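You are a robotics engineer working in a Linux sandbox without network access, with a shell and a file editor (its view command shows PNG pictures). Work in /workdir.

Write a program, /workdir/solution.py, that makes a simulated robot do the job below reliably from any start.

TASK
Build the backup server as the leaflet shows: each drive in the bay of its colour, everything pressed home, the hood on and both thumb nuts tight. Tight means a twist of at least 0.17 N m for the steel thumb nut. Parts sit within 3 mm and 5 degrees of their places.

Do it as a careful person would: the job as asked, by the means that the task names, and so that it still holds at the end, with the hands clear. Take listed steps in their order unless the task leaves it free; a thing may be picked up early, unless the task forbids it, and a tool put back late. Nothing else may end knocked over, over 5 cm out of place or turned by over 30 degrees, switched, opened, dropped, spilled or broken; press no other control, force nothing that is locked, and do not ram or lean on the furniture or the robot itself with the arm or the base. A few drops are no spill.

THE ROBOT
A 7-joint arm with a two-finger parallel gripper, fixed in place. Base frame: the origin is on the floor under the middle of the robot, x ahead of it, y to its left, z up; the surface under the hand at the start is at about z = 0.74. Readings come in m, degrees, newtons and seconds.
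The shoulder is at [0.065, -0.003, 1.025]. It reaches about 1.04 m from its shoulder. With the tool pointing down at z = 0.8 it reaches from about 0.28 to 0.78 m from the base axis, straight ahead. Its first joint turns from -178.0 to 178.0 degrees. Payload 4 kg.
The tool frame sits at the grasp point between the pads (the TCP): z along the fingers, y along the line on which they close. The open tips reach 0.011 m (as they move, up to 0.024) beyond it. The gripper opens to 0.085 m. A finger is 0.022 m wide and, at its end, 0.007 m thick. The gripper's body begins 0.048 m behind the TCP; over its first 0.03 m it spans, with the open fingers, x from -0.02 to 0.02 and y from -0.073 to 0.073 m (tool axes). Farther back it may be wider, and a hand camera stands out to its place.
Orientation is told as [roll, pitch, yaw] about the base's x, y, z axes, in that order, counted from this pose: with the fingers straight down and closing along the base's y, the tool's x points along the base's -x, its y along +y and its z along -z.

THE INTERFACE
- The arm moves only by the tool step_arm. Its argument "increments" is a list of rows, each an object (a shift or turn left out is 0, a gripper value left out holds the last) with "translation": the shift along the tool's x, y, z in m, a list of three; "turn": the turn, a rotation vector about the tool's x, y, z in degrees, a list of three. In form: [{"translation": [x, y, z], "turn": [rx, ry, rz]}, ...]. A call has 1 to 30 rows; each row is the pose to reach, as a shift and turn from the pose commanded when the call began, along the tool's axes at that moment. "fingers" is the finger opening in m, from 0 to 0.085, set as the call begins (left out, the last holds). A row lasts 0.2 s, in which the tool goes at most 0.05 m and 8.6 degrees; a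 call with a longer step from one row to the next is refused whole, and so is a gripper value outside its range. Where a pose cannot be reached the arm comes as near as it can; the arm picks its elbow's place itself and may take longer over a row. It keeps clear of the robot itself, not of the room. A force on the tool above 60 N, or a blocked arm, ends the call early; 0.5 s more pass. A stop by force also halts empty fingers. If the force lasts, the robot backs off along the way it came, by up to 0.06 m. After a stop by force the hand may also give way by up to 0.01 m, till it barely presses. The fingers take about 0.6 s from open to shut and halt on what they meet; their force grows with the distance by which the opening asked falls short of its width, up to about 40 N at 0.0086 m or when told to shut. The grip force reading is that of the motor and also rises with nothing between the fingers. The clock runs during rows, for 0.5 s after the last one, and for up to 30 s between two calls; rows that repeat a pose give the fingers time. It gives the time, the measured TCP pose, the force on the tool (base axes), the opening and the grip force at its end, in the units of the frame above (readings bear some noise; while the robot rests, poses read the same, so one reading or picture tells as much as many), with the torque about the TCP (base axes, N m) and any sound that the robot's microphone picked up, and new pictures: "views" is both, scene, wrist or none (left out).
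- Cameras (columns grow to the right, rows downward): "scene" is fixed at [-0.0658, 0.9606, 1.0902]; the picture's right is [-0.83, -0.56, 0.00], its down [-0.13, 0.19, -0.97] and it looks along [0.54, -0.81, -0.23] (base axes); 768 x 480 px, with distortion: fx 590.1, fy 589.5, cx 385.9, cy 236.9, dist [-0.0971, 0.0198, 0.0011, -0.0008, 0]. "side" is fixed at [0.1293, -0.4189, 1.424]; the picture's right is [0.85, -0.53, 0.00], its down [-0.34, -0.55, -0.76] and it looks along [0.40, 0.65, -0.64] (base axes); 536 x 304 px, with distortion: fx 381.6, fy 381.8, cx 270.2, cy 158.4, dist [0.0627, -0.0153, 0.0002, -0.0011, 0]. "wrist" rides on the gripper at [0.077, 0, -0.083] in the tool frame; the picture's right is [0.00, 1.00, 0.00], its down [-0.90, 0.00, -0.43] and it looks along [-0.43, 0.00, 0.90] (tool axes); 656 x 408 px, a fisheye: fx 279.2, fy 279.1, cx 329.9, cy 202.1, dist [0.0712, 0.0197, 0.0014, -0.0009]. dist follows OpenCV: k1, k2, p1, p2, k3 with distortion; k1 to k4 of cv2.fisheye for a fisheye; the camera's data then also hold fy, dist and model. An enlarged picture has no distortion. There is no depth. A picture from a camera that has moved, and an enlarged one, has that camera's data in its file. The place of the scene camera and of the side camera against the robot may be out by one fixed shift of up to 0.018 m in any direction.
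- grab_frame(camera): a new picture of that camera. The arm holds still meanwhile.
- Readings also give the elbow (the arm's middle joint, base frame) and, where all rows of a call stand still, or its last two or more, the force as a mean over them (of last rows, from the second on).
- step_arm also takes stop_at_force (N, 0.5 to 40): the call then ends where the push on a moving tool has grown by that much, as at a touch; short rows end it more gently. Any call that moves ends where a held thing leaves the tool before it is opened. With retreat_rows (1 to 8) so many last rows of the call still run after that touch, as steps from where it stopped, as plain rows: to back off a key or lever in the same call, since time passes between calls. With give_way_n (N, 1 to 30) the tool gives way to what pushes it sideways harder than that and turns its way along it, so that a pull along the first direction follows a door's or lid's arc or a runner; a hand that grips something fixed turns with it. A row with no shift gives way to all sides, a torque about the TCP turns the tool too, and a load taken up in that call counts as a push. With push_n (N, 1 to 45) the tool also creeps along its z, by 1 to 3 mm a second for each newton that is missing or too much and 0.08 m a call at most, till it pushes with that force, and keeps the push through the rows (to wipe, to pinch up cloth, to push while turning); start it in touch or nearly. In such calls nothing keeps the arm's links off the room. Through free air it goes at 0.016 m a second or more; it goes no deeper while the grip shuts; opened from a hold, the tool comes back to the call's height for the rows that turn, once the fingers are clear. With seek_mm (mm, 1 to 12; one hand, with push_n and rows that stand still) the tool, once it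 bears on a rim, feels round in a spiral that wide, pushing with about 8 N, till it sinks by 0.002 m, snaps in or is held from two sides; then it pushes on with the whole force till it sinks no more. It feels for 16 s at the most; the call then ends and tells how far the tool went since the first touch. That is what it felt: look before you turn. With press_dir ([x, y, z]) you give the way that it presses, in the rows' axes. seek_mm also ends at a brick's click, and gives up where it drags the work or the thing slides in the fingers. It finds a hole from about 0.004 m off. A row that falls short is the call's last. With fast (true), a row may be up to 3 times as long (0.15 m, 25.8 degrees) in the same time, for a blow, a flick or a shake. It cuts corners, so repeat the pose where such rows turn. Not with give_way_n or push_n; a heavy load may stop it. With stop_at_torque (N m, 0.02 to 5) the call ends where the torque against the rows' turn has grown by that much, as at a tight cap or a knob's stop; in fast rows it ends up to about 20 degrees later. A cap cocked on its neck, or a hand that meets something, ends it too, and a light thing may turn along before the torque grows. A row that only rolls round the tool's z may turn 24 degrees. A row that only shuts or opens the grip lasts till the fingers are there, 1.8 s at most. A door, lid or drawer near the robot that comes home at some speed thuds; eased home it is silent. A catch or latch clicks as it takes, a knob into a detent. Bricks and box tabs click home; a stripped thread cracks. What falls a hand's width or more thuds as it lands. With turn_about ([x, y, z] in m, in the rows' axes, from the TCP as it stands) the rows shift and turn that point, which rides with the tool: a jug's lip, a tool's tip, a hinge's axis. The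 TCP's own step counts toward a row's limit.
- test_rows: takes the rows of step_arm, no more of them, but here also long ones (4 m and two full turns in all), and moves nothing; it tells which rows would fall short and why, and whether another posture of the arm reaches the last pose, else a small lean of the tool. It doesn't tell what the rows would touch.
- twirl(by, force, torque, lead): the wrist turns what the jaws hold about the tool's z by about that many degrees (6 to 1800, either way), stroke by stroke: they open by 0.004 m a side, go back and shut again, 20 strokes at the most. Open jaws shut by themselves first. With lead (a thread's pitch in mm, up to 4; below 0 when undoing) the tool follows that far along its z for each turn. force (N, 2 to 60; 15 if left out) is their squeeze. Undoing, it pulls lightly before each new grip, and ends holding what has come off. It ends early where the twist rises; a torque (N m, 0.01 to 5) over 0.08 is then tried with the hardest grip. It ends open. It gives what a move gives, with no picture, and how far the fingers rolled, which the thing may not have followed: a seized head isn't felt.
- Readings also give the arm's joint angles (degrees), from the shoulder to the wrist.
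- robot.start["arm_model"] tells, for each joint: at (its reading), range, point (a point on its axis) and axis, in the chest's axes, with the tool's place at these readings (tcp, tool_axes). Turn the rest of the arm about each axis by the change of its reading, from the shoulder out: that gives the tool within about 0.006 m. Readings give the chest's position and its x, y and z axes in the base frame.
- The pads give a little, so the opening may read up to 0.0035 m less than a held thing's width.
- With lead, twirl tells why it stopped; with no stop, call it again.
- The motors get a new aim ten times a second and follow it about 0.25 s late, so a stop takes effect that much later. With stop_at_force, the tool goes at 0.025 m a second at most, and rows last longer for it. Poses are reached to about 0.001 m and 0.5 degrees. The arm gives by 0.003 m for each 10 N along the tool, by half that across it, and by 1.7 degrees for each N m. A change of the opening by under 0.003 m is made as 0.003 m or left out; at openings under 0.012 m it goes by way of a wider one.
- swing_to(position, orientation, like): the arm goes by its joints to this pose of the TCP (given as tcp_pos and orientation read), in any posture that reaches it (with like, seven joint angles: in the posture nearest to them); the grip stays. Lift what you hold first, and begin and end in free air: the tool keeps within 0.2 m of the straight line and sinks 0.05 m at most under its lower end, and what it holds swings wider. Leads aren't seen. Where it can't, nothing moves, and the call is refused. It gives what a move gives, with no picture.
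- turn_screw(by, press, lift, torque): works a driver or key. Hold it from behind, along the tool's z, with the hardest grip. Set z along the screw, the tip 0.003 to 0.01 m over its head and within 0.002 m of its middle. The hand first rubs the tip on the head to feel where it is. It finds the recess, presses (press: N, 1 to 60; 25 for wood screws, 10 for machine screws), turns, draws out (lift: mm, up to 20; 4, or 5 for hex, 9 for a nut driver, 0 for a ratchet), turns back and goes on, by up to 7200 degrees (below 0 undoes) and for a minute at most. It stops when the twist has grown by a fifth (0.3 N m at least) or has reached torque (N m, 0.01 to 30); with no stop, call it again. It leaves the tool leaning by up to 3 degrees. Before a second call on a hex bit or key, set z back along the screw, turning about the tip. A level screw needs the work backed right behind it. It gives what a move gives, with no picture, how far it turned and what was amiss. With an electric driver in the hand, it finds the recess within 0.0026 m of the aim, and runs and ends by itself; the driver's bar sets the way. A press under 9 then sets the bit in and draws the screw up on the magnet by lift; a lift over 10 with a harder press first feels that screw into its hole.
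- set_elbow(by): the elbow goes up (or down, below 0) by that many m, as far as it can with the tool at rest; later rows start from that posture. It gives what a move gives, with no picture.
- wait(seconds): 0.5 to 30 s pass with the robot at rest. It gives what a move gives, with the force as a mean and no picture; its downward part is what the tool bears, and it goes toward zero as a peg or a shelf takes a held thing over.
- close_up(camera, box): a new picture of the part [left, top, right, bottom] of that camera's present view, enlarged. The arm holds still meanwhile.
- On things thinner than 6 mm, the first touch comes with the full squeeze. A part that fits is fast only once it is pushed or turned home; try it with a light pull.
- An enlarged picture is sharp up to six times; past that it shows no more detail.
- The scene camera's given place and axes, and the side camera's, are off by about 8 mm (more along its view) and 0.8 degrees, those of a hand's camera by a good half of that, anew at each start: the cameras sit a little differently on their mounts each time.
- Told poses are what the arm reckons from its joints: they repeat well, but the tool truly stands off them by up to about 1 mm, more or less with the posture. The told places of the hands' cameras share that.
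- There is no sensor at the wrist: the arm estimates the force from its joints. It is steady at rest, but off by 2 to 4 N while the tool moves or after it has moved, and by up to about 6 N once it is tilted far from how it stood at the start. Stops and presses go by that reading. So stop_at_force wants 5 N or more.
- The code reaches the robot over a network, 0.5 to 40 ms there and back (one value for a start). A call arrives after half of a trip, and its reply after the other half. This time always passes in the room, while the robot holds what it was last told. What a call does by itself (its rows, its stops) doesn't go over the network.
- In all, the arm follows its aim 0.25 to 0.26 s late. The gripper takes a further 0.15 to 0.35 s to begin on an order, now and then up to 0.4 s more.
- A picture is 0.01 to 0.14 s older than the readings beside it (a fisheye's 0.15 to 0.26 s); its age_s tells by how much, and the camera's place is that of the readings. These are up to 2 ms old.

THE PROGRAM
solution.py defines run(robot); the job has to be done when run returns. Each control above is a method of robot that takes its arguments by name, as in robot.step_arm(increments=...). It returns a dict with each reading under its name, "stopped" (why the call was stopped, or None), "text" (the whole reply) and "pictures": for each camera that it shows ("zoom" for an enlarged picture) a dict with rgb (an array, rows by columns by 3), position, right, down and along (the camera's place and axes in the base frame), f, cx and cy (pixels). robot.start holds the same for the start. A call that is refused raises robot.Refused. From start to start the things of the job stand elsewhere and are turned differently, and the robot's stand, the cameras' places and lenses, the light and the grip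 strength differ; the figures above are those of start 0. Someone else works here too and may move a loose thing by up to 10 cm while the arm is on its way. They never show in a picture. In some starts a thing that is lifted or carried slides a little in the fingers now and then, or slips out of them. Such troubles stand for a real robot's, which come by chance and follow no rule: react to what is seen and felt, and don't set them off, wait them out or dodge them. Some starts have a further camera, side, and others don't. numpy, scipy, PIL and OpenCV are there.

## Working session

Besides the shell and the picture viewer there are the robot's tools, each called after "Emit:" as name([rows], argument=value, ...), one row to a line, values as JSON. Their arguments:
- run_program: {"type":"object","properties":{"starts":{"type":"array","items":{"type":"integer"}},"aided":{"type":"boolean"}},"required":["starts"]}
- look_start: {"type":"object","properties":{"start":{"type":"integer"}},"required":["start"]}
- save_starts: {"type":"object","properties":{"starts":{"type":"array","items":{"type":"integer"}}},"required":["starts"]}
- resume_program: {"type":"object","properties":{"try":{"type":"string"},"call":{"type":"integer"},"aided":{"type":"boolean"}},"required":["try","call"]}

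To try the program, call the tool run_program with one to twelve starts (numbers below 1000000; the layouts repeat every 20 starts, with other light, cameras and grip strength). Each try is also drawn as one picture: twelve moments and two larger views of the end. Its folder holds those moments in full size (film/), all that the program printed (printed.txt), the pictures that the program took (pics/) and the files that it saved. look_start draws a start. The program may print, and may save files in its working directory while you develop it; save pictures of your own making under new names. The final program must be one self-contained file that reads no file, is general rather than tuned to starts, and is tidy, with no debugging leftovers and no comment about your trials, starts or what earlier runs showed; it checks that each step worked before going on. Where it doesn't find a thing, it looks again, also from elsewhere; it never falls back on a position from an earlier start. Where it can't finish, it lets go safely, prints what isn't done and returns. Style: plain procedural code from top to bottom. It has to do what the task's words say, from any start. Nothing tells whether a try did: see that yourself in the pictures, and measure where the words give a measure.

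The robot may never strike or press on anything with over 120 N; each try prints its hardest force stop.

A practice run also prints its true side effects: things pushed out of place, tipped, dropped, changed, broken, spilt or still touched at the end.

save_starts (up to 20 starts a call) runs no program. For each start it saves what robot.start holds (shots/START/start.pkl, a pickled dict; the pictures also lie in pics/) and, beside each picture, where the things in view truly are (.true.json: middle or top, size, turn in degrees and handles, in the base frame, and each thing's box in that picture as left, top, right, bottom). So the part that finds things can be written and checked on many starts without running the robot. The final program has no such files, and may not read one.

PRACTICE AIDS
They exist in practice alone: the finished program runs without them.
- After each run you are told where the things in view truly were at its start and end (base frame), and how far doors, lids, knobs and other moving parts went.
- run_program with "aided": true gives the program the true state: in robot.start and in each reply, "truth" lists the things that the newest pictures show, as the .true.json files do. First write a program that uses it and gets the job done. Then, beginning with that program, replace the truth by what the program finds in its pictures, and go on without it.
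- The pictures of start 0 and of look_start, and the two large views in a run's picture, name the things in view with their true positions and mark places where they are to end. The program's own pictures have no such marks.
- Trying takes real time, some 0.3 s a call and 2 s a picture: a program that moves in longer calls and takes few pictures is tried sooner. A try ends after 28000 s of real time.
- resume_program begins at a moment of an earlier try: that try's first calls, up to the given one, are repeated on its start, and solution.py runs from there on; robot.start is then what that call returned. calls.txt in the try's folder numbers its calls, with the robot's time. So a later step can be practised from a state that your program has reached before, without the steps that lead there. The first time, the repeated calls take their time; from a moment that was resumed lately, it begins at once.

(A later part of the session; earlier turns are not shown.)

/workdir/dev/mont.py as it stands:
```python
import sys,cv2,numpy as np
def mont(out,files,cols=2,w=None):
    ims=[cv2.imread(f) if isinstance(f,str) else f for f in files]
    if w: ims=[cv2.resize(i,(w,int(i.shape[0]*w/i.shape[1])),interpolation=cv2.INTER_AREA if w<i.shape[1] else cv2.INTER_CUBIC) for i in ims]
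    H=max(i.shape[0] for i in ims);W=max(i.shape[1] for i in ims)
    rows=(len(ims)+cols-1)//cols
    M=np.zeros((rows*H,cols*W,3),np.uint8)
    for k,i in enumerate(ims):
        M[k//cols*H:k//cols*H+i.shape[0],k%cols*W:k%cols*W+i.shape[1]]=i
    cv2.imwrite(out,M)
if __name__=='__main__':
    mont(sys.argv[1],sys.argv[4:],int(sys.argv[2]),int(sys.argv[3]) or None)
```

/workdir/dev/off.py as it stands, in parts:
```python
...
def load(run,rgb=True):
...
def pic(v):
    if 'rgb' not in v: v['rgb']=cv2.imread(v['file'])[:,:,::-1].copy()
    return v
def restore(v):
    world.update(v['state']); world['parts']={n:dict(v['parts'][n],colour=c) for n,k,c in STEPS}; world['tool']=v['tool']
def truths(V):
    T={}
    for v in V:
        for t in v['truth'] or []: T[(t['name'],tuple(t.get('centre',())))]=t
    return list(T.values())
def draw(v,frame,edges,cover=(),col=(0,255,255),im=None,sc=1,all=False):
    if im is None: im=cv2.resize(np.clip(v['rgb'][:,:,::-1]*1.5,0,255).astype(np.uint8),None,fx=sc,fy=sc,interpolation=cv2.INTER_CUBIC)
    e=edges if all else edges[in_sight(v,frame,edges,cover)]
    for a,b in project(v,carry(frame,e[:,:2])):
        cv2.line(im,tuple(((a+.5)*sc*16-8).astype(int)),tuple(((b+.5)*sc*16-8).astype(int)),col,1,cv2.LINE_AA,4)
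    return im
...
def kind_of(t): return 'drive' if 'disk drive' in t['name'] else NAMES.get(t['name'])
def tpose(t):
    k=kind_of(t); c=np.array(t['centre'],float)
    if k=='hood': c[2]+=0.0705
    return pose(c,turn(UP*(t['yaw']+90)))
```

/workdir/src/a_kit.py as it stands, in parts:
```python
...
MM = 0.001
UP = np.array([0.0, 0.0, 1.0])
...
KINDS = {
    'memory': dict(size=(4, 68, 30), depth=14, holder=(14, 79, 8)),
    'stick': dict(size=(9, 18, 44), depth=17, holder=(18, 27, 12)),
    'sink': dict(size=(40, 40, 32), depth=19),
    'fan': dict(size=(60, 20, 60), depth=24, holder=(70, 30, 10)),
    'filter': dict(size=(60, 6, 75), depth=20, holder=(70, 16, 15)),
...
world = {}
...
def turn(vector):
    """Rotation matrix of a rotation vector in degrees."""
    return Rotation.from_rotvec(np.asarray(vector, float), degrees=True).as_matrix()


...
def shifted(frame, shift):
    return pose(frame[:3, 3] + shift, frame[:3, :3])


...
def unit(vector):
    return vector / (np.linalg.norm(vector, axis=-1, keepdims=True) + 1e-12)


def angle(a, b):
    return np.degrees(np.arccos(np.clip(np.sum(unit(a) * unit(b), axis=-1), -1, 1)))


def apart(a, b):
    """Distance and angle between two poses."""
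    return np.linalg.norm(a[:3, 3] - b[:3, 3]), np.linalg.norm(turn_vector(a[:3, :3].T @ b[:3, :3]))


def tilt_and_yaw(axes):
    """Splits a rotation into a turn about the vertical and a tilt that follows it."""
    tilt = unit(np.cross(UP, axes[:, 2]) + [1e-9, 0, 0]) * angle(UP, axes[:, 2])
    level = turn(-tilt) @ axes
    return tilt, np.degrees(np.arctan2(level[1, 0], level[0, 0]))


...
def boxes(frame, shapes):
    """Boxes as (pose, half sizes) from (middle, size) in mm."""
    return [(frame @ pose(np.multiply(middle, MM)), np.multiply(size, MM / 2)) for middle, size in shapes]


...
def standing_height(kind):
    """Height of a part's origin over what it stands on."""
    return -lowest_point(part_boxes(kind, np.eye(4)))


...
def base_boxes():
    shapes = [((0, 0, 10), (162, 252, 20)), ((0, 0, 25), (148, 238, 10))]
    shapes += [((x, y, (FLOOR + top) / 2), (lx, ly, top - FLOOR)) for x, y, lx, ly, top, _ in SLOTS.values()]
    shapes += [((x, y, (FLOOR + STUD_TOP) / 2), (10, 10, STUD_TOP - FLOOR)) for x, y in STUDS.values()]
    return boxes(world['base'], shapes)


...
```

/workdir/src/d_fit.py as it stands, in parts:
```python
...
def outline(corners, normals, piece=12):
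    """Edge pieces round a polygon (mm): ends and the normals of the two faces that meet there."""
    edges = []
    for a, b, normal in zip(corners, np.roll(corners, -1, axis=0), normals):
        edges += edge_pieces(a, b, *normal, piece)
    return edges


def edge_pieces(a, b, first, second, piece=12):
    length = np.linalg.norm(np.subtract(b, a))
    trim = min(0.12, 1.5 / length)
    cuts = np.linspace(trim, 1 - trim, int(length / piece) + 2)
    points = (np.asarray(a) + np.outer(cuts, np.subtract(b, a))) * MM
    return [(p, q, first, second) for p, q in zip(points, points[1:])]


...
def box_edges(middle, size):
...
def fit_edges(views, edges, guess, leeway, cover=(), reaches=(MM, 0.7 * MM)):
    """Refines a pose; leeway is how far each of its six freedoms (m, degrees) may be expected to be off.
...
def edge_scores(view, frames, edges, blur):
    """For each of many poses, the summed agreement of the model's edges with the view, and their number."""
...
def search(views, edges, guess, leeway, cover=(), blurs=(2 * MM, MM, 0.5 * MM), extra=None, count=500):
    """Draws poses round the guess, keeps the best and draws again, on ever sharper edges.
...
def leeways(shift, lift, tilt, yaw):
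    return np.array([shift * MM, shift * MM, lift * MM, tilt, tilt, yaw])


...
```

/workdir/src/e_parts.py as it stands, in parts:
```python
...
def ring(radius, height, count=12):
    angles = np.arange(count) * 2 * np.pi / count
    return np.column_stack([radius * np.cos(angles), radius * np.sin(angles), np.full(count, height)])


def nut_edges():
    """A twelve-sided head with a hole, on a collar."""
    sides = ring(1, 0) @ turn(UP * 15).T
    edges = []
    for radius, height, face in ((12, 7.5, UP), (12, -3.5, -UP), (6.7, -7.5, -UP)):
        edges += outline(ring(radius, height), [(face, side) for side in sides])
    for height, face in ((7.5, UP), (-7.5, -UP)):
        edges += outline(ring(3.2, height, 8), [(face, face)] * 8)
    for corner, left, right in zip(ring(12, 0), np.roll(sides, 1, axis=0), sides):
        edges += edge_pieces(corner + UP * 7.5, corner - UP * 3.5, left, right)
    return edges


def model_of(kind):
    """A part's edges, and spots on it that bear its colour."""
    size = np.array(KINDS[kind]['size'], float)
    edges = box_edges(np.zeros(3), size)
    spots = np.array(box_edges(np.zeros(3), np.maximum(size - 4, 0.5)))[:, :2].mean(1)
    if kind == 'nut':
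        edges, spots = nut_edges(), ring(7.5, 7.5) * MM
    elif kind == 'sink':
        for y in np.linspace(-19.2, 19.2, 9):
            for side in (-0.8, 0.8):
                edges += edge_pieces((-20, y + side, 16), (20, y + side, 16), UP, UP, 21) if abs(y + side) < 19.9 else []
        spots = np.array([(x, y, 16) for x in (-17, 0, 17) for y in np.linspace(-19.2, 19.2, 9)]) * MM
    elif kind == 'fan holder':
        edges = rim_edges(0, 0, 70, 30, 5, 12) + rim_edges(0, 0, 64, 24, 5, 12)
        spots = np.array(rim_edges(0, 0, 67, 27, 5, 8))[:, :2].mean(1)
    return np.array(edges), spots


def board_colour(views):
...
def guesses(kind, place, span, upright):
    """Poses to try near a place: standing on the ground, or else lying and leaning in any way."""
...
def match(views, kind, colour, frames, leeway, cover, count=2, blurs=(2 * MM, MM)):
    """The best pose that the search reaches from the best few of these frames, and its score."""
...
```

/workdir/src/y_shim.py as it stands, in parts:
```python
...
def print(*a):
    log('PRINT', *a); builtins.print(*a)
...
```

```bash
cd /workdir && python dev/mont.py v/a.png 4 400 $(ls runs/017_start23/pics/*zoom.png | sed -n '2p;4p;9p;12p;15p;16p;19p;21p;23p;25p;29p;33p') && cat runs/017_start23/pics/007_zoom.json runs/017_start23/pics/025_zoom.json runs/017_start23/pics/041_zoom.json runs/017_start23/pics/000_wrist.json; cat runs/017_start23/calls.txt | head -40 | cut -c1-200
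```

```text
{"position": [0.6406, 0.2333, 1.0608], "right": [-0.0038, -1.0, -0.0027], "down": [-0.8785, 0.002, 0.4778], "along": [-0.4778, 0.0043, -0.8785], "f": 674.8, "cx": 327.6, "cy": 502.6, "age_s": 0.189}{"position": [0.4512, 0.4829, 1.1666], "right": [0.0005, -0.9964, -0.0849], "down": [-0.9977, 0.0053, -0.0686], "along": [0.0687, 0.0848, -0.994], "f": 460.0, "cx": 327.6, "cy": 328.0, "age_s": 0.197}{"position": [0.4228, -0.1866, 1.0447], "right": [-0.4566, -0.8381, -0.2984], "down": [-0.8564, 0.3231, 0.403], "along": [-0.2413, 0.4395, -0.8652], "f": 1439.5, "cx": 327.2, "cy": 932.4, "age_s": 0.204}{"position": [0.3501, -0.1685, 1.1507], "right": [0.0006, 1.0, -0.0004], "down": [0.9029, -0.0004, 0.4299], "along": [0.4299, -0.0005, -0.9029], "f": 279.2, "cx": 329.9, "cy": 202.1, "fy": 279.1, "dist": [0.0712, 0.0197, 0.0014, -0.0009], "model": "fisheye", "age_s": 0.218}1 1.4 s step_arm
2 8.9 s swing_to
3 10.8 s step_arm
4 10.8 s close_up
5 13.1 s step_arm
6 13.1 s close_up
7 15.4 s step_arm
8 15.4 s close_up
9 20.1 s step_arm
10 20.1 s close_up
11 22.7 s step_arm
12 22.7 s close_up
13 27.7 s step_arm
14 27.7 s close_up
15 30.7 s step_arm
16 30.7 s close_up
17 35.7 s step_arm
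18 35.7 s close_up
19 37.5 s step_arm
20 37.5 s close_up
21 39.4 s step_arm
22 39.4 s close_up
23 41.3 s step_arm
24 41.3 s close_up
25 43.3 s step_arm
26 43.3 s close_up
27 45.2 s step_arm
28 45.2 s close_up
29 47.2 s step_arm
30 47.2 s close_up
31 48.9 s step_arm
32 48.9 s close_up
33 51.7 s step_arm
34 51.7 s close_up
35 54.8 s step_arm
36 54.8 s close_up
37 56.8 s step_arm
38 56.8 s close_up
39 58.9 s step_arm
40 58.9 s close_up
```

View /workdir/v/a.png

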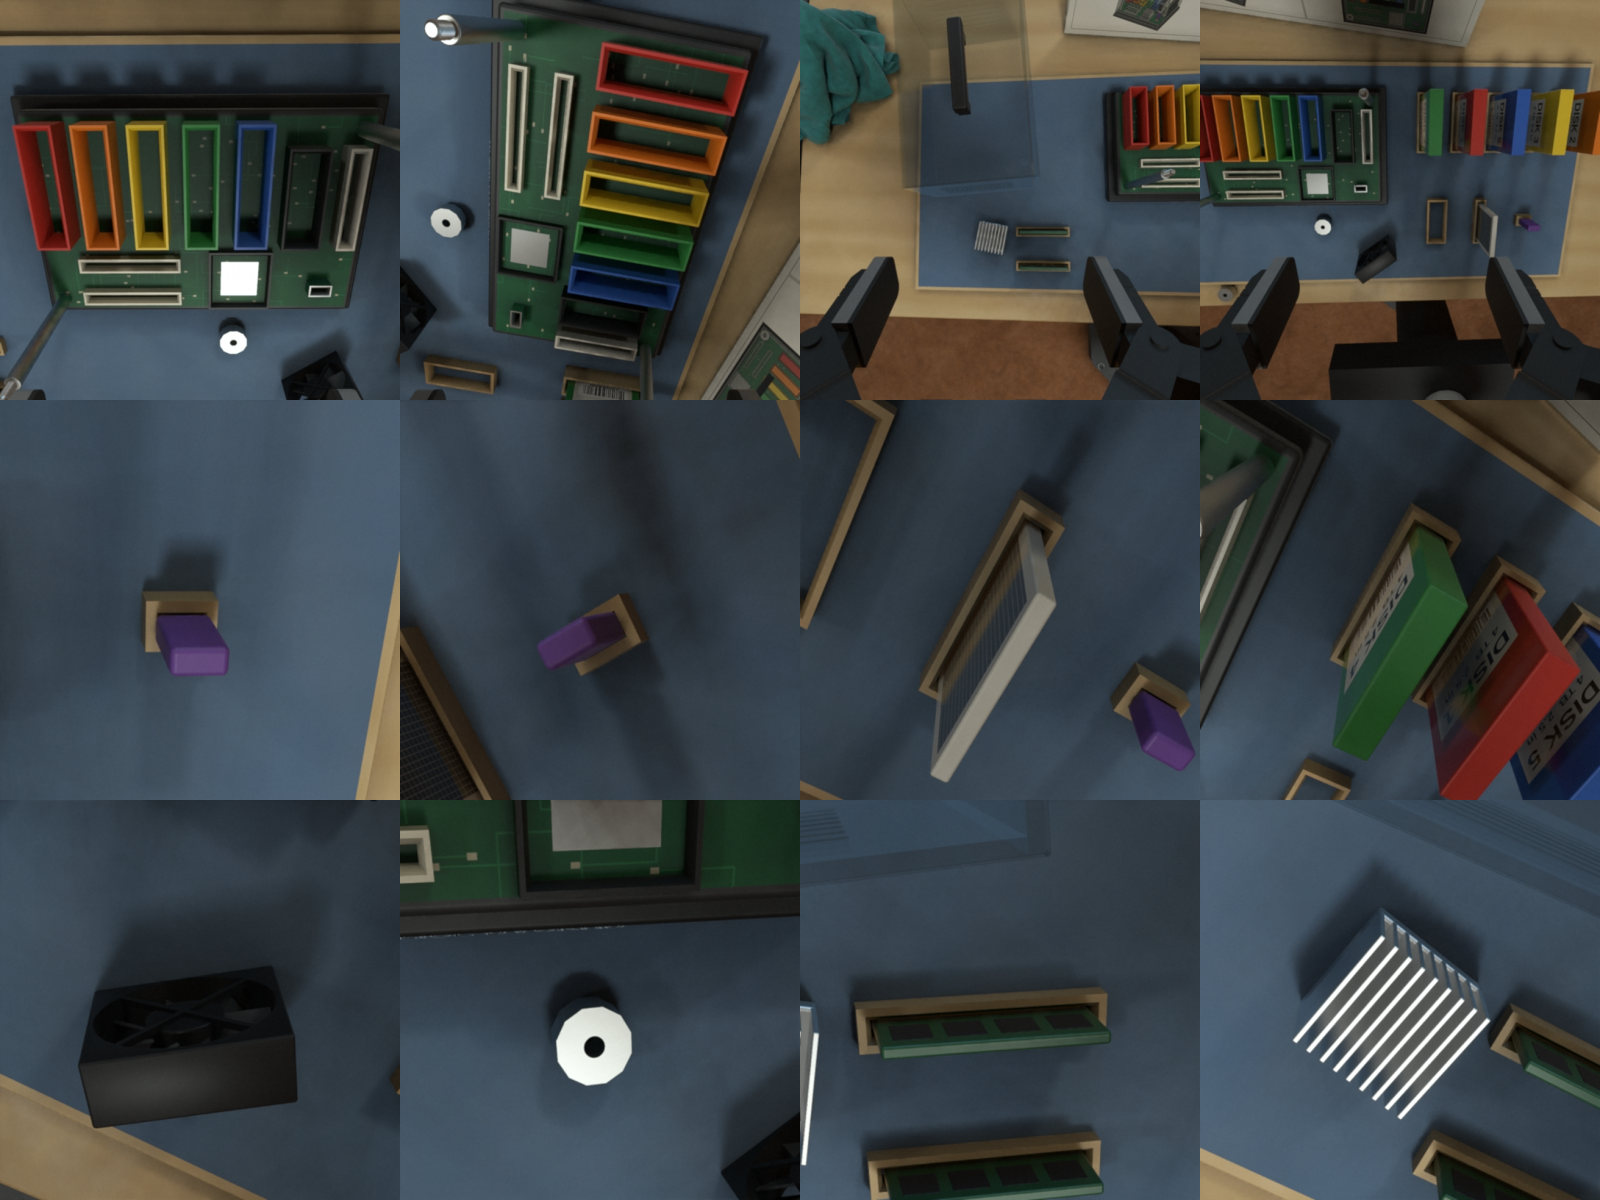

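```bash
cd /workdir && cat > dev/t9.py <<'EOF'
exec(open('/workdir/dev/off.py').read())
res={}
for run in sorted(glob.glob(sys.argv[1])):
    V=load(run,False); restore(V[14]); S=[pic(v) for v in V[7:14]]
    world['board_colour']=board_colour(S)
    C=V[14:]; groups={}
    for v in C: groups.setdefault(tuple(np.round(v['args'][0],4)),[]).append(v)
    out=[]
    for key,vs in groups.items():
        T=[t for t in truths(vs) if kind_of(t)]
        if not T: continue
        t=min(T,key=lambda t:np.linalg.norm(tpose(t)[:2,3]-key[:2])); k=kind_of(t)
        if t['tilt']>1 or len(vs)<2: continue
        vs=[pic(v) for v in vs]; e=model_of(k)[0]
        f0=tpose(t)
        f,s=search(vs,e,f0,leeways(1.5,1.5,1,10 if k=='nut' else 1),blurs=(MM,.5*MM),count=200)
        g,q=fit_edges(vs,e,f,leeways(2,2,1,3))
        d=(g[:3,3]-f0[:3,3])*1e3; tl,y=tilt_and_yaw(f0[:3,:3].T@g[:3,:3])
        res.setdefault(k,[]).append([*d,*tl[:2],y if k!='nut' else 0,s,q])
        out.append('%s %s'%(k[:4],np.round(d,1)))
        for v in vs:
            for kk in list(v):
                if kk not in ('file','told','f','middle','tool','opening','truth','args'): v.pop(kk)
    print(run,np.round(world['mount_error'][:3]*1e3,1),' '.join(out),flush=True)
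np.set_printoptions(suppress=True,linewidth=150)
for k,r in res.items(): print(k,len(r),np.round(np.mean(r,0),2),np.round(np.std(r,0),2))
EOF
python dev/t9.py 'runs/017*'
```

```text
runs/017_start23 [  4.7  -3.3 -14. ] stic [ 0.3  1.2 -0.7] driv [-0.7 -0.1  1.3] filt [-0.3 -0.3  0.9] driv [-0.7 -0.4  1.4] fan [ 0.5  0.2 -0.6] nut [ 0.1 -0.1 -0.8] nut [ 0.1  0.2 -1. ] memo [-0.2  1.   2. ] memo [ 0.3 -0.2 -0.2] sink [-0.7 -0.4 -0.5] hood [-1.4  0.5 -2.4]
runs/017_start24 [ 4.2 -0.  -1.9] stic [ 0.8  0.3 -1.8] driv [-0.2 -1.3  1.1] filt [ 0.2 -1.1  0.1] nut [ 0.6 -0.8 -0.9] driv [-0.3 -1.3  0.3] fan [ 0.9  0.1 -0.7] memo [ 0.3 -0.7  0.1] memo [ 0.5  0.2 -1.5] nut [ 0.5 -0.1 -1.5] hood [-0.1 -1.2  2.2] sink [ 0.5  0.6 -2.4]
runs/017_start25 [ 2.2  0.5 -7.3] stic [ 0.9  1.1 -1.2] driv [ 0.2 -0.2  0.3] filt [ 0.5 -0.3 -0.2] driv [-0.1 -0.3 -0.9] fan [ 0.8  0.3 -1.2] nut [ 0.4  0.7 -0.4] sink [ 0.2  0.6 -0.6] memo [-0.1  0.4  2.9] memo [0.1 0.2 0.3] hood [-1.3  0.6 -1.3]
runs/017_start26 [ 1.9 -1.5  3.1] stic [ 0.5  0.7 -2.1] driv [-0.2 -0.2  0.8] filt [-0.1  0.1 -0.1] driv [-0.2  0.   0.8] fan [ 0.2  0.5 -1.8] nut [ 0.1 -0.1 -1.5] memo [ 0.3 -0.2 -0.5] memo [ 0.3 -0.4  0.5] hood [-0.4 -0.2 -1. ] sink [ 0.2  0.1 -0.9]
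runs/017_start29 [ 1.2 -0.1 -8.5] stic [ 1.1  1.4 -0.4] driv [-0.5 -1.   1.7] filt [ 0.3 -0.3 -1.2] nut [ 0.8 -0.8 -0.8] driv [ 0.  -0.7  0.1] fan [ 0.7 -0.1 -0.1] nut [ 0.8 -0.8 -1.2] memo [ 0.9 -1.6  4.7] memo [ 0.8 -0.8  3.3] hood [-0.1 -0.9 -2.8] sink [ 1.2 -1.4 -0.3]
runs/017_start30 [ 1.1 -0.9 -2.1] stic [ 1.8  1.2 -2.1] driv [ 0.9 -0.2  0.2] filt [ 0.9 -0.5  0.1] fan [ 1.1  0.4 -0.9] driv [ 0.3 -0.7  0.4] nut [ 1.4  0.2 -1.8] sink [ 1.6  0.2 -0.6] memo [ 1.1  0.4 -0.9] memo [ 1.4  0.4 -1.9] hood [ 0.6 -0.1  1.6]
runs/017_start31 [ 2.1  0.9 -8.4] stic [ 0.5  1.  -0.7] driv [-0.5 -0.2 -0.4] filt [0.  0.2 0.1] fan [-0.6  0.7 -1.2] driv [-0.4 -0.5  0.8] nut [-0.1 -0.1 -1.4] memo [ 0.1 -0.8 -0.4] memo [ 0.2 -0.3 -1.3] hood [-0.4 -0.7  0.5] sink [ 0.5 -0.3 -1.9]
runs/017_start34 [ 1.5  1.2 -6.7] stic [ 0.4  0.2 -2. ] driv [-1.1 -1.5 -0. ] filt [ 0.1 -1.1  0.7] fan [ 0.5 -0.7  0. ] driv [-0.6 -2.2  0.1] nut [ 0.4 -1.  -0.2] nut [ 0.8 -1.1 -0.9] memo [ 0.3 -0.6  2.8] memo [ 0.8 -1.3  0.1] hood [-0.5 -0.1 -1.5] sink [ 0.8 -0.8 -0.6]
runs/017_start36 [0.6 3.8 0. ] stic [ 0.3  0.6 -1. ] driv [-1.2 -0.8  0.2] filt [-0.  -0.3  0.2] nut [-0.3 -0.6 -0.6] driv [-0.7 -0.7  0.4] fan [-0.1  0.1 -0.6] memo [-0.  -0.4  2.3] memo [-0.1 -0.9 -0. ] sink [-0.8 -0.5 -1.2] hood [-0.3  0.4 -0.2]
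runs/017_start37 [ 3.4  7.2 -7.4] stic [ 0.2  0.4 -1.3] driv [-1.1 -0.8 -0.1] filt [-0.6 -1.   0.4] fan [ 0.2 -0.3 -0.3] driv [-1.2 -0.8  0.2] nut [-0.1 -0.4 -1.8] sink [ 0.2 -0.8 -1.2] memo [-0.  -1.7  1.9] memo [ 0.1  0.  -2.3] hood [-0.7 -0.4  1.4]
stick 10 [ 0.69  0.81 -1.31  2.46 -0.95 -2.12  0.76  0.83] [0.47 0.41 0.61 0.41 0.19 0.55 0.05 0.04]
drive 20 [-0.41 -0.69  0.44 -0.51  0.33 -0.26  0.75  0.85] [0.52 0.54 0.61 0.23 0.23 0.29 0.04 0.06]
filter 10 [ 0.09 -0.46  0.11 -0.89  0.66 -0.08  0.81  0.89] [0.4  0.44 0.53 0.54 0.41 0.21 0.05 0.03]
fan 10 [ 0.42  0.11 -0.74  0.    0.17 -0.11  0.81  0.88] [0.5  0.4  0.53 0.14 0.4  0.36 0.06 0.07]
nut 14 [ 0.4  -0.35 -1.05 -0.12 -0.11  0.    0.51  0.66] [0.44 0.51 0.49 0.5  0.3  0.   0.05 0.06]
memory 20 [ 0.35 -0.35  0.6   0.11  0.06 -0.07  0.81  0.89] [0.43 0.69 1.87 0.4  0.15 0.19 0.06 0.05]
sink 10 [ 0.37 -0.27 -1.02  0.26  0.2   0.1   0.6   0.85] [0.68 0.62 0.63 0.87 0.75 0.25 0.05 0.07]
hood 10 [-0.46 -0.2  -0.34 -0.19  0.09 -0.17  0.74  0.81] [0.55 0.57 1.64 0.89 2.21 0.33 0.08 0.1 ]
```

```bash
cd /workdir && cat > dev/t10.py <<'EOF'
exec(open('/workdir/dev/off.py').read())
for run in sorted(glob.glob(sys.argv[1])):
    V=load(run,False); last={}
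    for i,v in enumerate(V):
        for t in v['truth'] or []:
            if 'centre' not in t or t['name'] in('memory module','steel thumb nut'): continue
            c=np.array(t['centre'])
            if t['name'] in last and np.linalg.norm(c-last[t['name']][0])>.004: print(run,t['name'],'view',last[t['name']][1],'->',i,last[t['name']][0],c,t['yaw'],'tcp',np.round(V[i-1]['tool'][:3,3],3),np.round(v['tool'][:3,3],3))
            last[t['name']]=(c,i)
V=load('runs/017_start23',False)
for t in truths(V): print({k:v for k,v in t.items() if k not in('box',)})
EOF
python dev/t10.py 'runs/017*' | cut -c1-260
```

```text
runs/017_start25 clear server hood view 29 -> 30 [0.58  0.613 0.825] [0.551 0.605 0.825] -89.0 tcp [0.344 0.43  0.961] [0.457 0.57  0.943]
{'name': 'cooling fan', 'centre': [0.402, 0.122, 0.778], 'size': [0.02, 0.06, 0.06], 'yaw': 36.0, 'tilt': 0, 'foot_top_z': [0.748, 0.808]}
{'name': 'dust filter', 'centre': [0.45, -0.035, 0.785], 'size': [0.006, 0.06, 0.075], 'yaw': -90.0, 'tilt': 0, 'foot_top_z': [0.748, 0.823]}
{'name': 'clear server hood', 'centre': [0.615, 0.546, 0.825], 'size': [0.244, 0.154, 0.154], 'yaw': -175.0, 'tilt': 0, 'foot_top_z': [0.748, 0.902]}
{'name': 'memory module', 'centre': [0.435, 0.45, 0.763], 'size': [0.068, 0.004, 0.03], 'yaw': -90.0, 'tilt': 0, 'foot_top_z': [0.748, 0.778]}
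{'name': 'memory module', 'centre': [0.385, 0.45, 0.763], 'size': [0.068, 0.004, 0.03], 'yaw': -90.0, 'tilt': 0, 'foot_top_z': [0.748, 0.778]}
{'name': 'heat sink', 'centre': [0.427, 0.524, 0.764], 'size': [0.04, 0.04, 0.032], 'yaw': -101.0, 'tilt': 0, 'foot_top_z': [0.748, 0.78]}
{'name': 'boot stick', 'centre': [0.45, -0.105, 0.77], 'size': [0.018, 0.009, 0.044], 'yaw': -90.0, 'tilt': 0, 'foot_top_z': [0.748, 0.792]}
{'name': 'red disk drive', 'centre': [0.595, 0.003, 0.798], 'size': [0.015, 0.07, 0.1], 'yaw': -90.0, 'tilt': 0, 'foot_top_z': [0.748, 0.848]}
{'name': 'orange disk drive', 'centre': [0.595, -0.138, 0.798], 'size': [0.015, 0.07, 0.1], 'yaw': -90.0, 'tilt': 0, 'foot_top_z': [0.748, 0.848]}
{'name': 'yellow disk drive', 'centre': [0.595, -0.091, 0.798], 'size': [0.015, 0.07, 0.1], 'yaw': -90.0, 'tilt': 0, 'foot_top_z': [0.748, 0.848]}
{'name': 'green disk drive', 'centre': [0.595, 0.05, 0.798], 'size': [0.015, 0.07, 0.1], 'yaw': -90.0, 'tilt': 0, 'foot_top_z': [0.748, 0.848]}
{'name': 'blue disk drive', 'centre': [0.595, -0.044, 0.798], 'size': [0.015, 0.07, 0.1], 'yaw': -90.0, 'tilt': 0, 'foot_top_z': [0.748, 0.848]}
{'name': 'steel thumb nut', 'centre': [0.33, 0.365, 0.747], 'size': [0.024, 0.024, 0.015], 'yaw': -170.0, 'tilt': 0, 'foot_top_z': [0.74, 0.755]}
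{'name': 'steel thumb nut', 'centre': [0.446, 0.201, 0.755], 'size': [0.024, 0.024, 0.015], 'yaw': -43.0, 'tilt': 0, 'foot_top_z': [0.748, 0.763]}
{'name': 'server base', 'centre': [0.56, 0.23, 0.823], 'size': [0.252, 0.162, 0.15], 'yaw': -90.0, 'tilt': 0, 'foot_top_z': [0.748, 0.898]}
{'name': 'blue work board', 'centre': [0.51, 0.23, 0.753], 'size': [0.83, 0.33, 0.026], 'yaw': -90.0, 'tilt': 0, 'foot_top_z': [0.74, 0.766]}
{'name': 'teal recital t-shirt', 'centre': [0.689, 0.79, 0.775], 'corners': [[0.792, 0.727, 0.747], [0.728, 0.875, 0.75], [0.581, 0.858, 0.744], [0.661, 0.69, 0.746]], 'top_z': 0.867, 'own_corners': [[0.608, 0.795, 0.742], [0.684, 0.813, 0.741], [0.705, 0.691,
{'name': 'duster', 'centre': [0.727, -0.292, 0.756], 'corners': [[0.808, -0.343, 0.741], [0.853, -0.213, 0.741], [0.631, -0.263, 0.761], [0.597, -0.34, 0.758]], 'top_z': 0.789, 'own_corners': [[0.853, -0.213, 0.741], [0.766, -0.273, 0.74], [0.664, -0.359, 0.74
```

```bash
cd /workdir && cat > dev/t11.py <<'EOF'
exec(open('/workdir/dev/off.py').read())
ims=[]
for run,want in (('runs/017_start23',('stick','hood')),('runs/017_start31',('nut',)),('runs/017_start36',('nut',)),('runs/017_start25',('nut','memory'))):
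    V=load(run,False); restore(V[14]); 
    groups={}
    for v in V[14:]: groups.setdefault(tuple(np.round(v['args'][0],4)),[]).append(v)
    seen=set()
    for key,vs in groups.items():
        T=[t for t in truths(vs) if kind_of(t)]
        t=min(T,key=lambda t:np.linalg.norm(tpose(t)[:2,3]-key[:2])); k=kind_of(t)
        if k not in want or (k=='nut' and t['tilt']<1) or k in seen: continue
        seen.add(k); print(run,t)
        for v in vs:
            pic(v); im=draw(v,tpose(t),model_of(k)[0] if k!='nut' else model_of(k)[0][:1],sc=1)
            if k in('stick','nut'): im=im[178:478,178:478]
            ims.append(im)
mont('v/a.png',ims,4,400)
EOF
python dev/t11.py
```

```text
runs/017_start23 {'name': 'boot stick', 'centre': [0.45, -0.105, 0.77], 'size': [0.018, 0.009, 0.044], 'yaw': -90.0, 'tilt': 0, 'foot_top_z': [0.748, 0.792]}
runs/017_start23 {'name': 'clear server hood', 'centre': [0.615, 0.546, 0.825], 'size': [0.244, 0.154, 0.154], 'yaw': -175.0, 'tilt': 0, 'foot_top_z': [0.748, 0.902]}
runs/017_start31 {'name': 'steel thumb nut', 'centre': [0.43, 0.208, 0.751], 'size': [0.024, 0.024, 0.015], 'yaw': 100.0, 'tilt': 90, 'foot_top_z': [0.735, 0.767]}
runs/017_start36 {'name': 'steel thumb nut', 'centre': [0.287, 0.375, 0.751], 'size': [0.024, 0.024, 0.015], 'yaw': -65.0, 'tilt': 55, 'foot_top_z': [0.734, 0.768]}
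runs/017_start25 {'name': 'steel thumb nut', 'centre': [0.335, 0.277, 0.749], 'size': [0.024, 0.024, 0.015], 'yaw': 149.0, 'tilt': 15, 'foot_top_z': [0.737, 0.761]}
runs/017_start25 {'name': 'memory module', 'centre': [0.435, 0.55, 0.763], 'size': [0.068, 0.004, 0.03], 'yaw': -90.0, 'tilt': 0, 'foot_top_z': [0.748, 0.778]}
```

View /workdir/v/a.png

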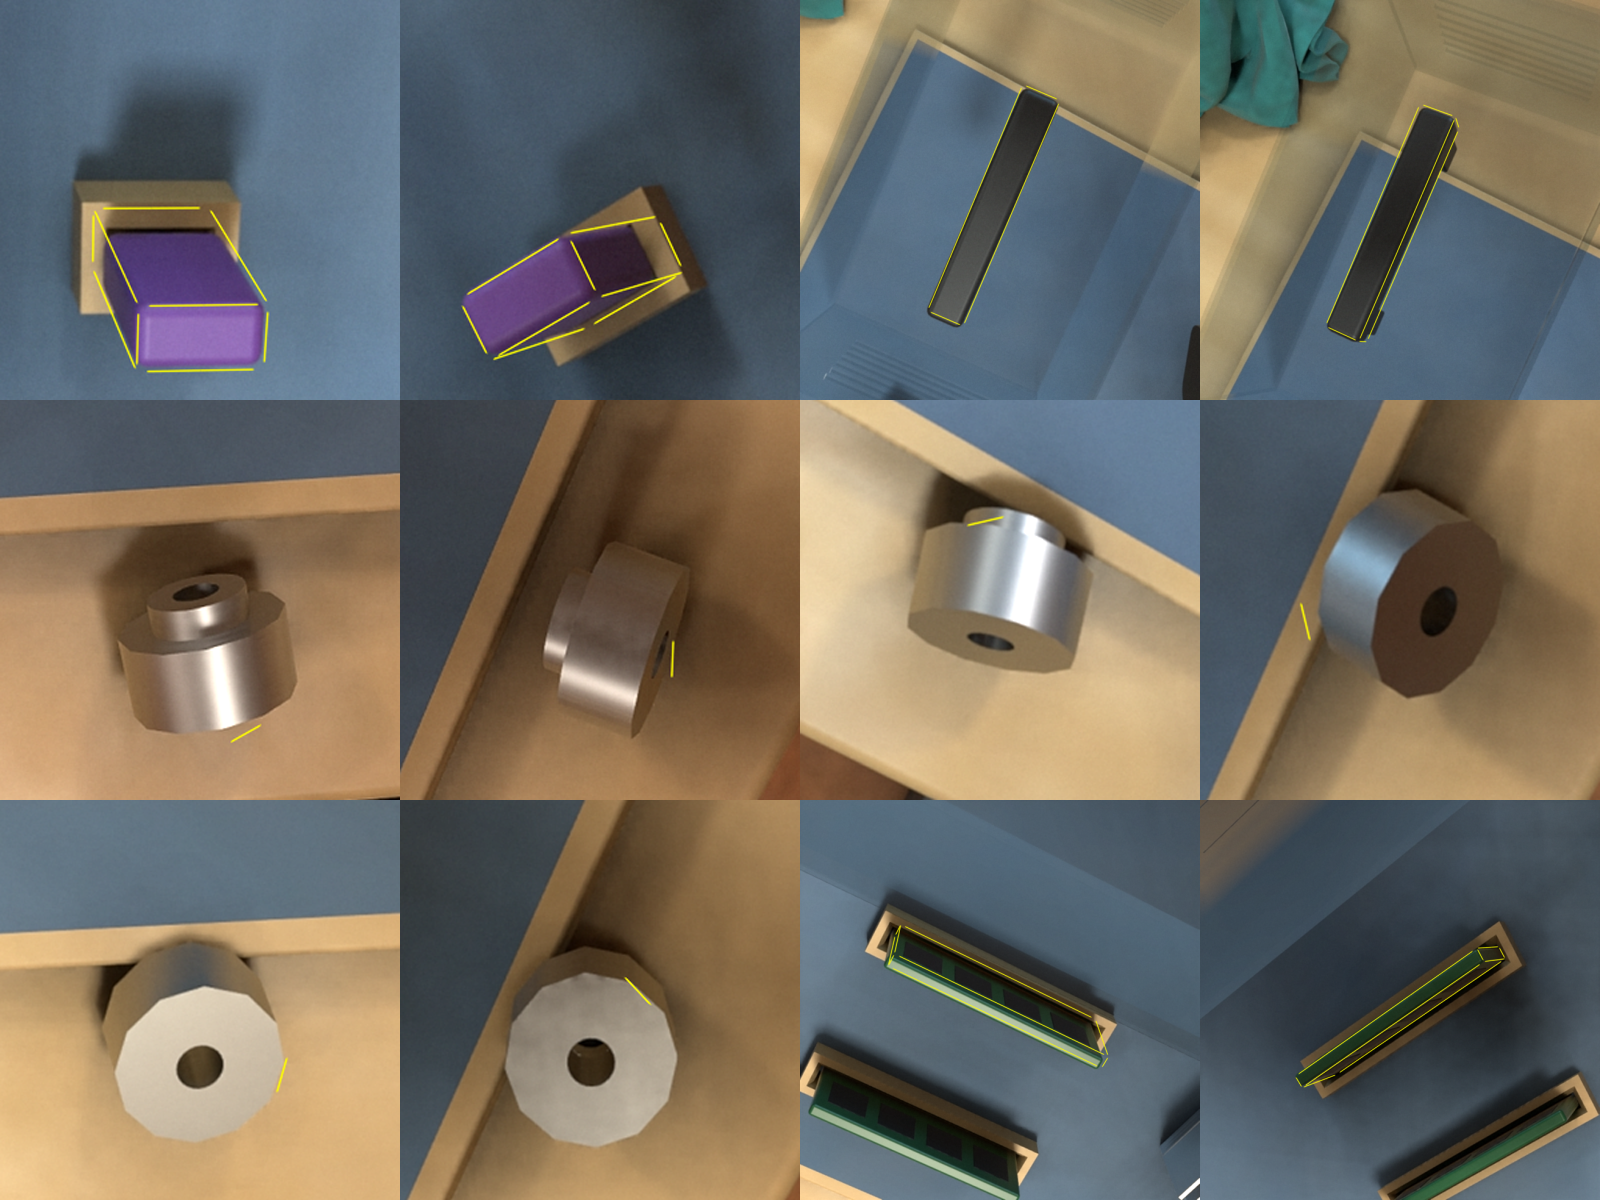

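```bash
cd /workdir && python - <<'EOF'
import re
s=open('src/e_parts.py').read()
s=s.replace("""    for corner, left, right in zip(ring(12, 0), np.roll(sides, 1, axis=0), sides):
        edges += edge_pieces(corner + UP * 7.5, corner - UP * 3.5, left, right)
""","")
s=s.replace("""    edges = box_edges(np.zeros(3), size)
    spots""","""    edges = box_edges(np.zeros(3), size - KINDS[kind].get('bevel', 0))
    spots""")
s=s.replace("""    elif kind == 'sink':
""","""    elif kind == 'stick':
        edges = box_edges(UP * 6, size - UP * 12 - KINDS[kind]['bevel'])
        spots = np.array(box_edges(UP * 6, size - UP * 12 - 4))[:, :2].mean(1)
    elif kind == 'sink':
""")
open('src/e_parts.py','w').write(s)
EOF
cat > dev/t12.py <<'EOF'
exec(open('/workdir/dev/off.py').read())
res={}
KINDS['stick']['bevel']=0
for run in sorted(glob.glob('runs/017*'))[:5]:
    V=load(run,False); restore(V[14]); groups={}
    for v in V[14:]: groups.setdefault(tuple(np.round(v['args'][0],4)),[]).append(v)
    for key,vs in groups.items():
        T=[t for t in truths(vs) if kind_of(t)]
        t=min(T,key=lambda t:np.linalg.norm(tpose(t)[:2,3]-key[:2])); k=kind_of(t)
        if k in('nut','sink'): continue
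        vs=[pic(dict(v)) for v in vs]; f0=tpose(t); cover=[]
        if 'holder' in KINDS[k] and k!='fan':
            h=KINDS[k]['holder']; cover=boxes(shifted(f0,-UP*standing_height(k)),[((0,0,h[2]/2),h)])
        for b in (0,.4,.8,1.2):
            KINDS[k]['bevel']=b; e=model_of(k)[0]
            f,s=search(vs,e,f0,leeways(1.5,.7,.3,1),cover,blurs=(MM,.5*MM,.25*MM),count=150)
            g,q=fit_edges(vs,e,f,leeways(2,2,1,3),cover)
            d=(g[:3,3]-f0[:3,3])*1e3; tl,y=tilt_and_yaw(f0[:3,:3].T@g[:3,:3])
            res.setdefault((k,b),[]).append([*d,*tl[:2],y,s,q])
np.set_printoptions(suppress=True,linewidth=150)
for k,r in res.items(): print(k,len(r),np.round(np.mean(r,0),2),np.round(np.std(r,0)[:6],1))
EOF
python dev/t12.py
```

```text
('stick', 0) 5 [ 0.37 -0.06 -1.53  0.45  0.09 -1.71  0.62  0.84] [0.2 0.4 0.5 0.2 0.2 0.7]
('stick', 0.4) 5 [ 0.23 -0.15 -1.3   0.02  0.33 -1.29  0.7   0.94] [0.2 0.4 0.5 0.3 0.1 0.6]
('stick', 0.8) 5 [ 0.51  0.03 -0.73 -0.23  0.25 -0.2   0.71  0.84] [0.2 0.4 0.6 0.2 0.1 1.1]
('stick', 1.2) 5 [ 0.91  0.3  -0.46  0.14  0.05  0.53  0.69  0.82] [0.2 0.4 0.5 0.3 0.1 1.2]
('drive', 0) 10 [-0.29 -0.45  0.75 -0.28  0.25 -0.29  0.68  0.88] [0.4 0.5 0.7 0.3 0.3 0.3]
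('drive', 0.4) 10 [-0.31 -0.27  1.12 -0.05  0.19 -0.42  0.64  0.81] [0.5 0.5 0.7 0.3 0.5 0.2]
('drive', 0.8) 10 [-0.29 -0.21  1.47  0.04  0.08 -0.92  0.53  0.7 ] [0.6 0.6 0.6 0.4 0.5 0.3]
('drive', 1.2) 10 [-0.23 -0.47  1.67 -0.13  0.11 -0.69  0.42  0.6 ] [0.8 0.6 0.6 0.3 0.5 0.8]
('filter', 0) 5 [ 0.29  0.05 -0.14 -0.21  0.2  -0.16  0.75  0.94] [0.3 0.5 0.7 0.2 0.4 0.1]
('filter', 0.4) 5 [ 0.33  0.02  0.15 -0.29 -0.06 -0.57  0.66  0.92] [0.5 0.6 0.6 0.4 0.3 0.1]
('filter', 0.8) 5 [ 0.36 -0.24  0.76 -0.56  0.02 -1.16  0.49  0.71] [0.4 0.7 0.3 0.4 0.2 0.7]
('filter', 1.2) 5 [ 0.58 -0.49  0.52 -0.27  0.44 -0.45  0.4   0.65] [0.5 0.3 0.7 0.5 0.2 0.5]
('fan', 0) 5 [ 0.63  0.2  -0.9   0.02  0.16 -0.17  0.65  0.91] [0.2 0.2 0.6 0.1 0.1 0.3]
('fan', 0.4) 5 [ 0.62  0.33 -0.3   0.21 -0.03 -0.29  0.59  0.84] [0.3 0.4 0.2 0.2 0.4 0.5]
('fan', 0.8) 5 [ 0.86  0.23  0.07  0.19  0.18 -0.16  0.5   0.73] [0.3 0.8 0.6 0.5 0.3 0.4]
('fan', 1.2) 5 [ 0.29  0.61 -0.01  0.36 -0.21 -0.03  0.45  0.69] [0.7 0.9 0.5 0.7 0.5 0.5]
('memory', 0) 10 [ 0.6  -0.2   0.68  0.2  -0.75 -0.07  0.58  0.86] [0.3 0.6 1.3 0.3 0.4 0.2]
('memory', 0.4) 10 [ 0.56 -0.08  0.68  0.2  -0.83 -0.13  0.6   0.89] [0.3 0.9 1.4 0.4 0.3 0.2]
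('memory', 0.8) 10 [ 0.48 -0.04  0.84  0.06 -0.25 -0.04  0.57  0.89] [0.4 0.7 1.  0.2 0.6 0.2]
('memory', 1.2) 10 [ 0.36 -0.04  1.57 -0.22 -0.13  0.32  0.51  0.86] [0.4 0.8 0.8 0.3 0.4 0.3]
('hood', 0) 5 [-0.42 -0.22 -0.91  0.03  1.27 -0.19  0.59  0.84] [0.5 0.7 1.7 0.3 1.7 0.4]
('hood', 0.4) 5 [-0.45 -0.36  0.67 -0.1   1.63 -0.15  0.59  0.88] [0.4 0.8 1.6 0.2 1.4 0.4]
('hood', 0.8) 5 [-0.44 -0.2   1.1  -0.42  0.72 -0.12  0.56  0.76] [0.5 0.8 0.8 0.7 0.6 0.3]
('hood', 1.2) 5 [-0.75 -0.2  -0.48  0.2  -0.51 -0.44  0.58  0.87] [0.5 1.2 0.9 1.  1.9 0.6]
```

```bash
cd /workdir && sed -i "s/size - KINDS\[kind\].get('bevel', 0))/size)/; s/size - UP \* 12 - KINDS\[kind\]\['bevel'\])/size - UP * 12 - 0.5)/" src/e_parts.py && cat > dev/t13.py <<'EOF'
exec(open('/workdir/dev/off.py').read())
ims=[]
for run in sorted(glob.glob('runs/017*')):
    V=load(run,False); restore(V[14]); groups={}; world['board_colour']=board_colour([pic(dict(v)) for v in V[7:14]])
    for v in V[14:]: groups.setdefault(tuple(np.round(v['args'][0],4)),[]).append(v)
    for key,vs in groups.items():
        T=[t for t in truths(vs) if kind_of(t)]
        t=min(T,key=lambda t:np.linalg.norm(tpose(t)[:2,3]-key[:2])); k=kind_of(t)
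        if k!='nut': continue
        vs=[pic(dict(v)) for v in vs]; f0=tpose(t); cover=base_boxes(); e=model_of(k)[0]; t0=time.time(); out=[]
        for place in (f0[:3,3]+[.003,-.002,0], f0[:3,3]+[0,.04,0]):
          for up in (True,False):
            f,s=match(vs,k,'steel',guesses(k,place,.004,up),leeways(1,.5,.5,8) if up else np.array([1.5*MM]*3+[8]*3),cover,2 if up else 6,(1.5*MM,.8*MM,.4*MM))
            g,q=fit_edges(vs,e,f,leeways(1,1,3,3),cover)
            es=np.divide(*sum(np.array(edge_scores(v,g[None],e,.4*MM)) for v in vs)+[[0],[3]])[0]
            out.append('%.2f e%.2f q%.2f d%.0f t%.0f'%(s,es,q,apart(g,f0)[0]*1e3,angle(g[:3,2],UP)))
            if t['tilt']>20 and not up and len(out)==2: ims+=[draw(v,g,e)[178:478,178:478] for v in vs]
        print(run[-2:],'tilt',t['tilt'],' | '.join(out),round(time.time()-t0),flush=True)
mont('v/a.png',ims,4,300)
EOF
python dev/t13.py
```

```text
23 tilt 0 0.85 e0.50 q0.85 d0 t0 | 0.86 e0.50 q0.84 d1 t0 | 0.05 e0.04 q0.02 d30 t0 | 0.10 e0.09 q0.08 d55 t88 2
23 tilt 0 0.79 e0.47 q0.86 d1 t0 | 0.83 e0.49 q0.82 d1 t0 | 0.08 e0.07 q0.12 d26 t1 | 0.32 e0.31 q0.33 d42 t92 2
24 tilt 0 0.79 e0.44 q0.80 d1 t0 | 0.80 e0.43 q0.80 d1 t0 | 0.05 e0.05 q0.06 d26 t0 | 0.14 e0.14 q0.19 d32 t114 2
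24 tilt 0 0.78 e0.42 q0.81 d1 t0 | 0.80 e0.42 q0.76 d1 t2 | 0.08 e0.06 q0.19 d29 t2 | 0.29 e0.19 q0.26 d48 t87 1
25 tilt 0 0.84 e0.49 q0.84 d1 t0 | 0.73 e0.39 q0.43 d11 t88 | 0.05 e0.04 q0.07 d28 t2 | 0.24 e0.08 q0.21 d22 t87 2
25 tilt 15 0.66 e0.36 q0.61 d2 t2 | 0.79 e0.49 q0.87 d1 t16 | 0.09 e0.07 q0.07 d44 t2 | 0.35 e0.33 q0.32 d35 t89 2
26 tilt 15 0.75 e0.39 q0.62 d3 t1 | 0.64 e0.31 q0.38 d9 t93 | 0.11 e0.06 q0.08 d34 t0 | 0.36 e0.31 q0.34 d42 t93 2
26 tilt 0 0.81 e0.46 q0.78 d1 t0 | 0.82 e0.46 q0.78 d1 t0 | 0.05 e0.05 q0.06 d27 t1 | 0.19 e0.16 q0.25 d21 t99 2
29 tilt 0 0.81 e0.48 q0.65 d1 t3 | 0.85 e0.48 q0.69 d2 t4 | 0.09 e0.09 q0.16 d25 t0 | 0.44 e0.40 q0.43 d29 t71 2
29 tilt 0 0.82 e0.47 q0.73 d1 t0 | 0.85 e0.48 q0.73 d2 t1 | 0.13 e0.07 q0.09 d44 t0 | 0.46 e0.30 q0.35 d46 t110 2
30 tilt 15 0.60 e0.30 q0.53 d2 t2 | 0.54 e0.27 q0.54 d10 t91 | 0.07 e0.06 q0.08 d31 t1 | 0.31 e0.29 q0.34 d37 t92 2
30 tilt 0 0.72 e0.35 q0.71 d2 t1 | 0.73 e0.37 q0.77 d2 t1 | 0.04 e0.04 q0.07 d27 t1 | 0.17 e0.11 q0.22 d22 t74 2
31 tilt 0 0.74 e0.39 q0.85 d1 t1 | 0.74 e0.40 q0.85 d1 t1 | 0.04 e0.04 q0.06 d27 t1 | 0.17 e0.12 q0.16 d22 t79 2
31 tilt 90 0.38 e0.19 q0.39 d6 t2 | 0.64 e0.58 q0.38 d8 t115 | 0.12 e0.14 q0.15 d23 t1 | 0.44 e0.28 q0.29 d51 t103 2
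34 tilt 0 0.87 e0.50 q0.80 d1 t0 | 0.88 e0.50 q0.80 d1 t0 | 0.05 e0.05 q0.05 d26 t1 | 0.22 e0.16 q0.10 d21 t76 2
34 tilt 0 0.84 e0.50 q0.82 d1 t0 | 0.84 e0.50 q0.81 d1 t0 | 0.14 e0.09 q0.14 d31 t1 | 0.46 e0.31 q0.43 d41 t108 2
36 tilt 0 0.78 e0.43 q0.79 d1 t1 | 0.70 e0.36 q0.33 d13 t90 | 0.03 e0.03 q0.05 d26 t0 | 0.23 e0.17 q0.13 d21 t77 2
36 tilt 55 0.43 e0.32 q0.44 d6 t4 | 0.61 e0.53 q0.41 d4 t90 | 0.18 e0.15 q0.20 d24 t2 | 0.45 e0.40 q0.41 d38 t92 2
37 tilt 0 0.73 e0.37 q0.77 d1 t0 | 0.76 e0.39 q0.77 d1 t0 | 0.06 e0.06 q0.05 d26 t1 | 0.18 e0.09 q0.15 d22 t79 2
37 tilt 14 0.71 e0.39 q0.61 d3 t4 | 0.60 e0.31 q0.42 d10 t101 | 0.06 e0.07 q0.12 d45 t2 | 0.39 e0.36 q0.38 d31 t93 2
```

```bash
cd /workdir && python - <<'EOF'
s=open('src/e_parts.py').read()
a=s.index('def nut_edges'); b=s.index('def model_of')
s=s[:a]+'''def nut_edges():
    """A twelve-sided head with a hole, on a collar that the head covers from above."""
    sides = ring(1, 0) @ turn(UP * 15).T
    edges = []
    for radius, height, face, sag in ((12, 7.5, UP, 0), (12, -3.5, -UP, 0), (6.7, -7.5, -UP, 1.3)):
        edges += outline(ring(radius, height), [(face, unit(side - sag * UP)) for side in sides])
    for height, face in ((7.5, UP), (-7.5, -UP)):
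        edges += outline(ring(3.2, height, 8), [(face, face)] * 8)
    return edges


'''+s[b:]
open('src/e_parts.py','w').write(s)
EOF
sed -i 's/,cover,2 if up else 6,/,cover,2 if up else 16,/; s/for place in (f0\[:3,3\]+\[.003,-.002,0\], f0\[:3,3\]+\[0,.04,0\]):/for place in (f0[:3,3]+[.003,-.002,0], f0[:3,3]+[0,.04,0])[:2 if t["tilt"] else 1]:/' dev/t13.py; python dev/t13.py
```

```text
23 tilt 0 0.91 e0.57 q0.99 d0 t0 | 0.93 e0.57 q0.97 d0 t1 1
23 tilt 0 0.85 e0.55 q0.97 d1 t0 | 0.89 e0.56 q0.97 d1 t0 1
24 tilt 0 0.86 e0.51 q0.94 d1 t0 | 0.88 e0.50 q0.94 d1 t0 1
24 tilt 0 0.85 e0.49 q0.93 d1 t0 | 0.87 e0.48 q0.91 d1 t1 1
25 tilt 0 0.92 e0.56 q0.98 d1 t0 | 0.91 e0.56 q0.98 d1 t0 1
25 tilt 15 0.70 e0.42 q0.66 d2 t5 | 0.93 e0.58 q1.00 d1 t15 | 0.07 e0.05 q0.09 d37 t0 | 0.36 e0.34 q0.35 d34 t89 2
26 tilt 15 0.78 e0.54 q0.84 d2 t8 | 0.97 e0.58 q0.98 d2 t14 | 0.11 e0.06 q0.18 d26 t2 | 0.45 e0.25 q0.28 d41 t103 2
26 tilt 0 0.88 e0.55 q0.94 d1 t0 | 0.90 e0.55 q0.91 d2 t1 1
29 tilt 0 0.88 e0.53 q0.80 d1 t2 | 0.91 e0.53 q0.73 d1 t4 1
29 tilt 0 0.88 e0.55 q0.85 d1 t1 | 0.92 e0.54 q0.83 d1 t1 1
30 tilt 15 0.64 e0.36 q0.62 d2 t4 | 0.55 e0.26 q0.42 d13 t91 | 0.06 e0.06 q0.06 d28 t1 | 0.31 e0.29 q0.35 d33 t93 2
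30 tilt 0 0.78 e0.42 q0.91 d2 t1 | 0.80 e0.43 q0.89 d2 t1 1
31 tilt 0 0.81 e0.45 q0.95 d1 t0 | 0.82 e0.45 q0.95 d1 t0 1
31 tilt 90 0.38 e0.21 q0.33 d5 t2 | 0.78 e0.44 q0.43 d6 t68 | 0.13 e0.12 q0.10 d24 t1 | 0.43 e0.28 q0.28 d50 t103 2
34 tilt 0 0.95 e0.58 q0.94 d1 t0 | 0.95 e0.58 q0.94 d1 t0 1
34 tilt 0 0.93 e0.59 q1.00 d1 t1 | 0.94 e0.59 q1.00 d1 t1 1
36 tilt 0 0.87 e0.50 q0.94 d1 t1 | 0.88 e0.51 q0.94 d1 t1 1
36 tilt 55 0.41 e0.27 q0.45 d4 t0 | 0.66 e0.48 q0.49 d4 t91 | 0.17 e0.13 q0.13 d24 t2 | 0.46 e0.39 q0.38 d39 t93 2
37 tilt 0 0.81 e0.45 q0.94 d1 t0 | 0.83 e0.45 q0.94 d1 t0 1
37 tilt 14 0.74 e0.47 q0.87 d2 t7 | 0.86 e0.49 q1.00 d2 t14 | 0.04 e0.04 q0.06 d36 t1 | 0.38 e0.36 q0.42 d52 t93 2
```

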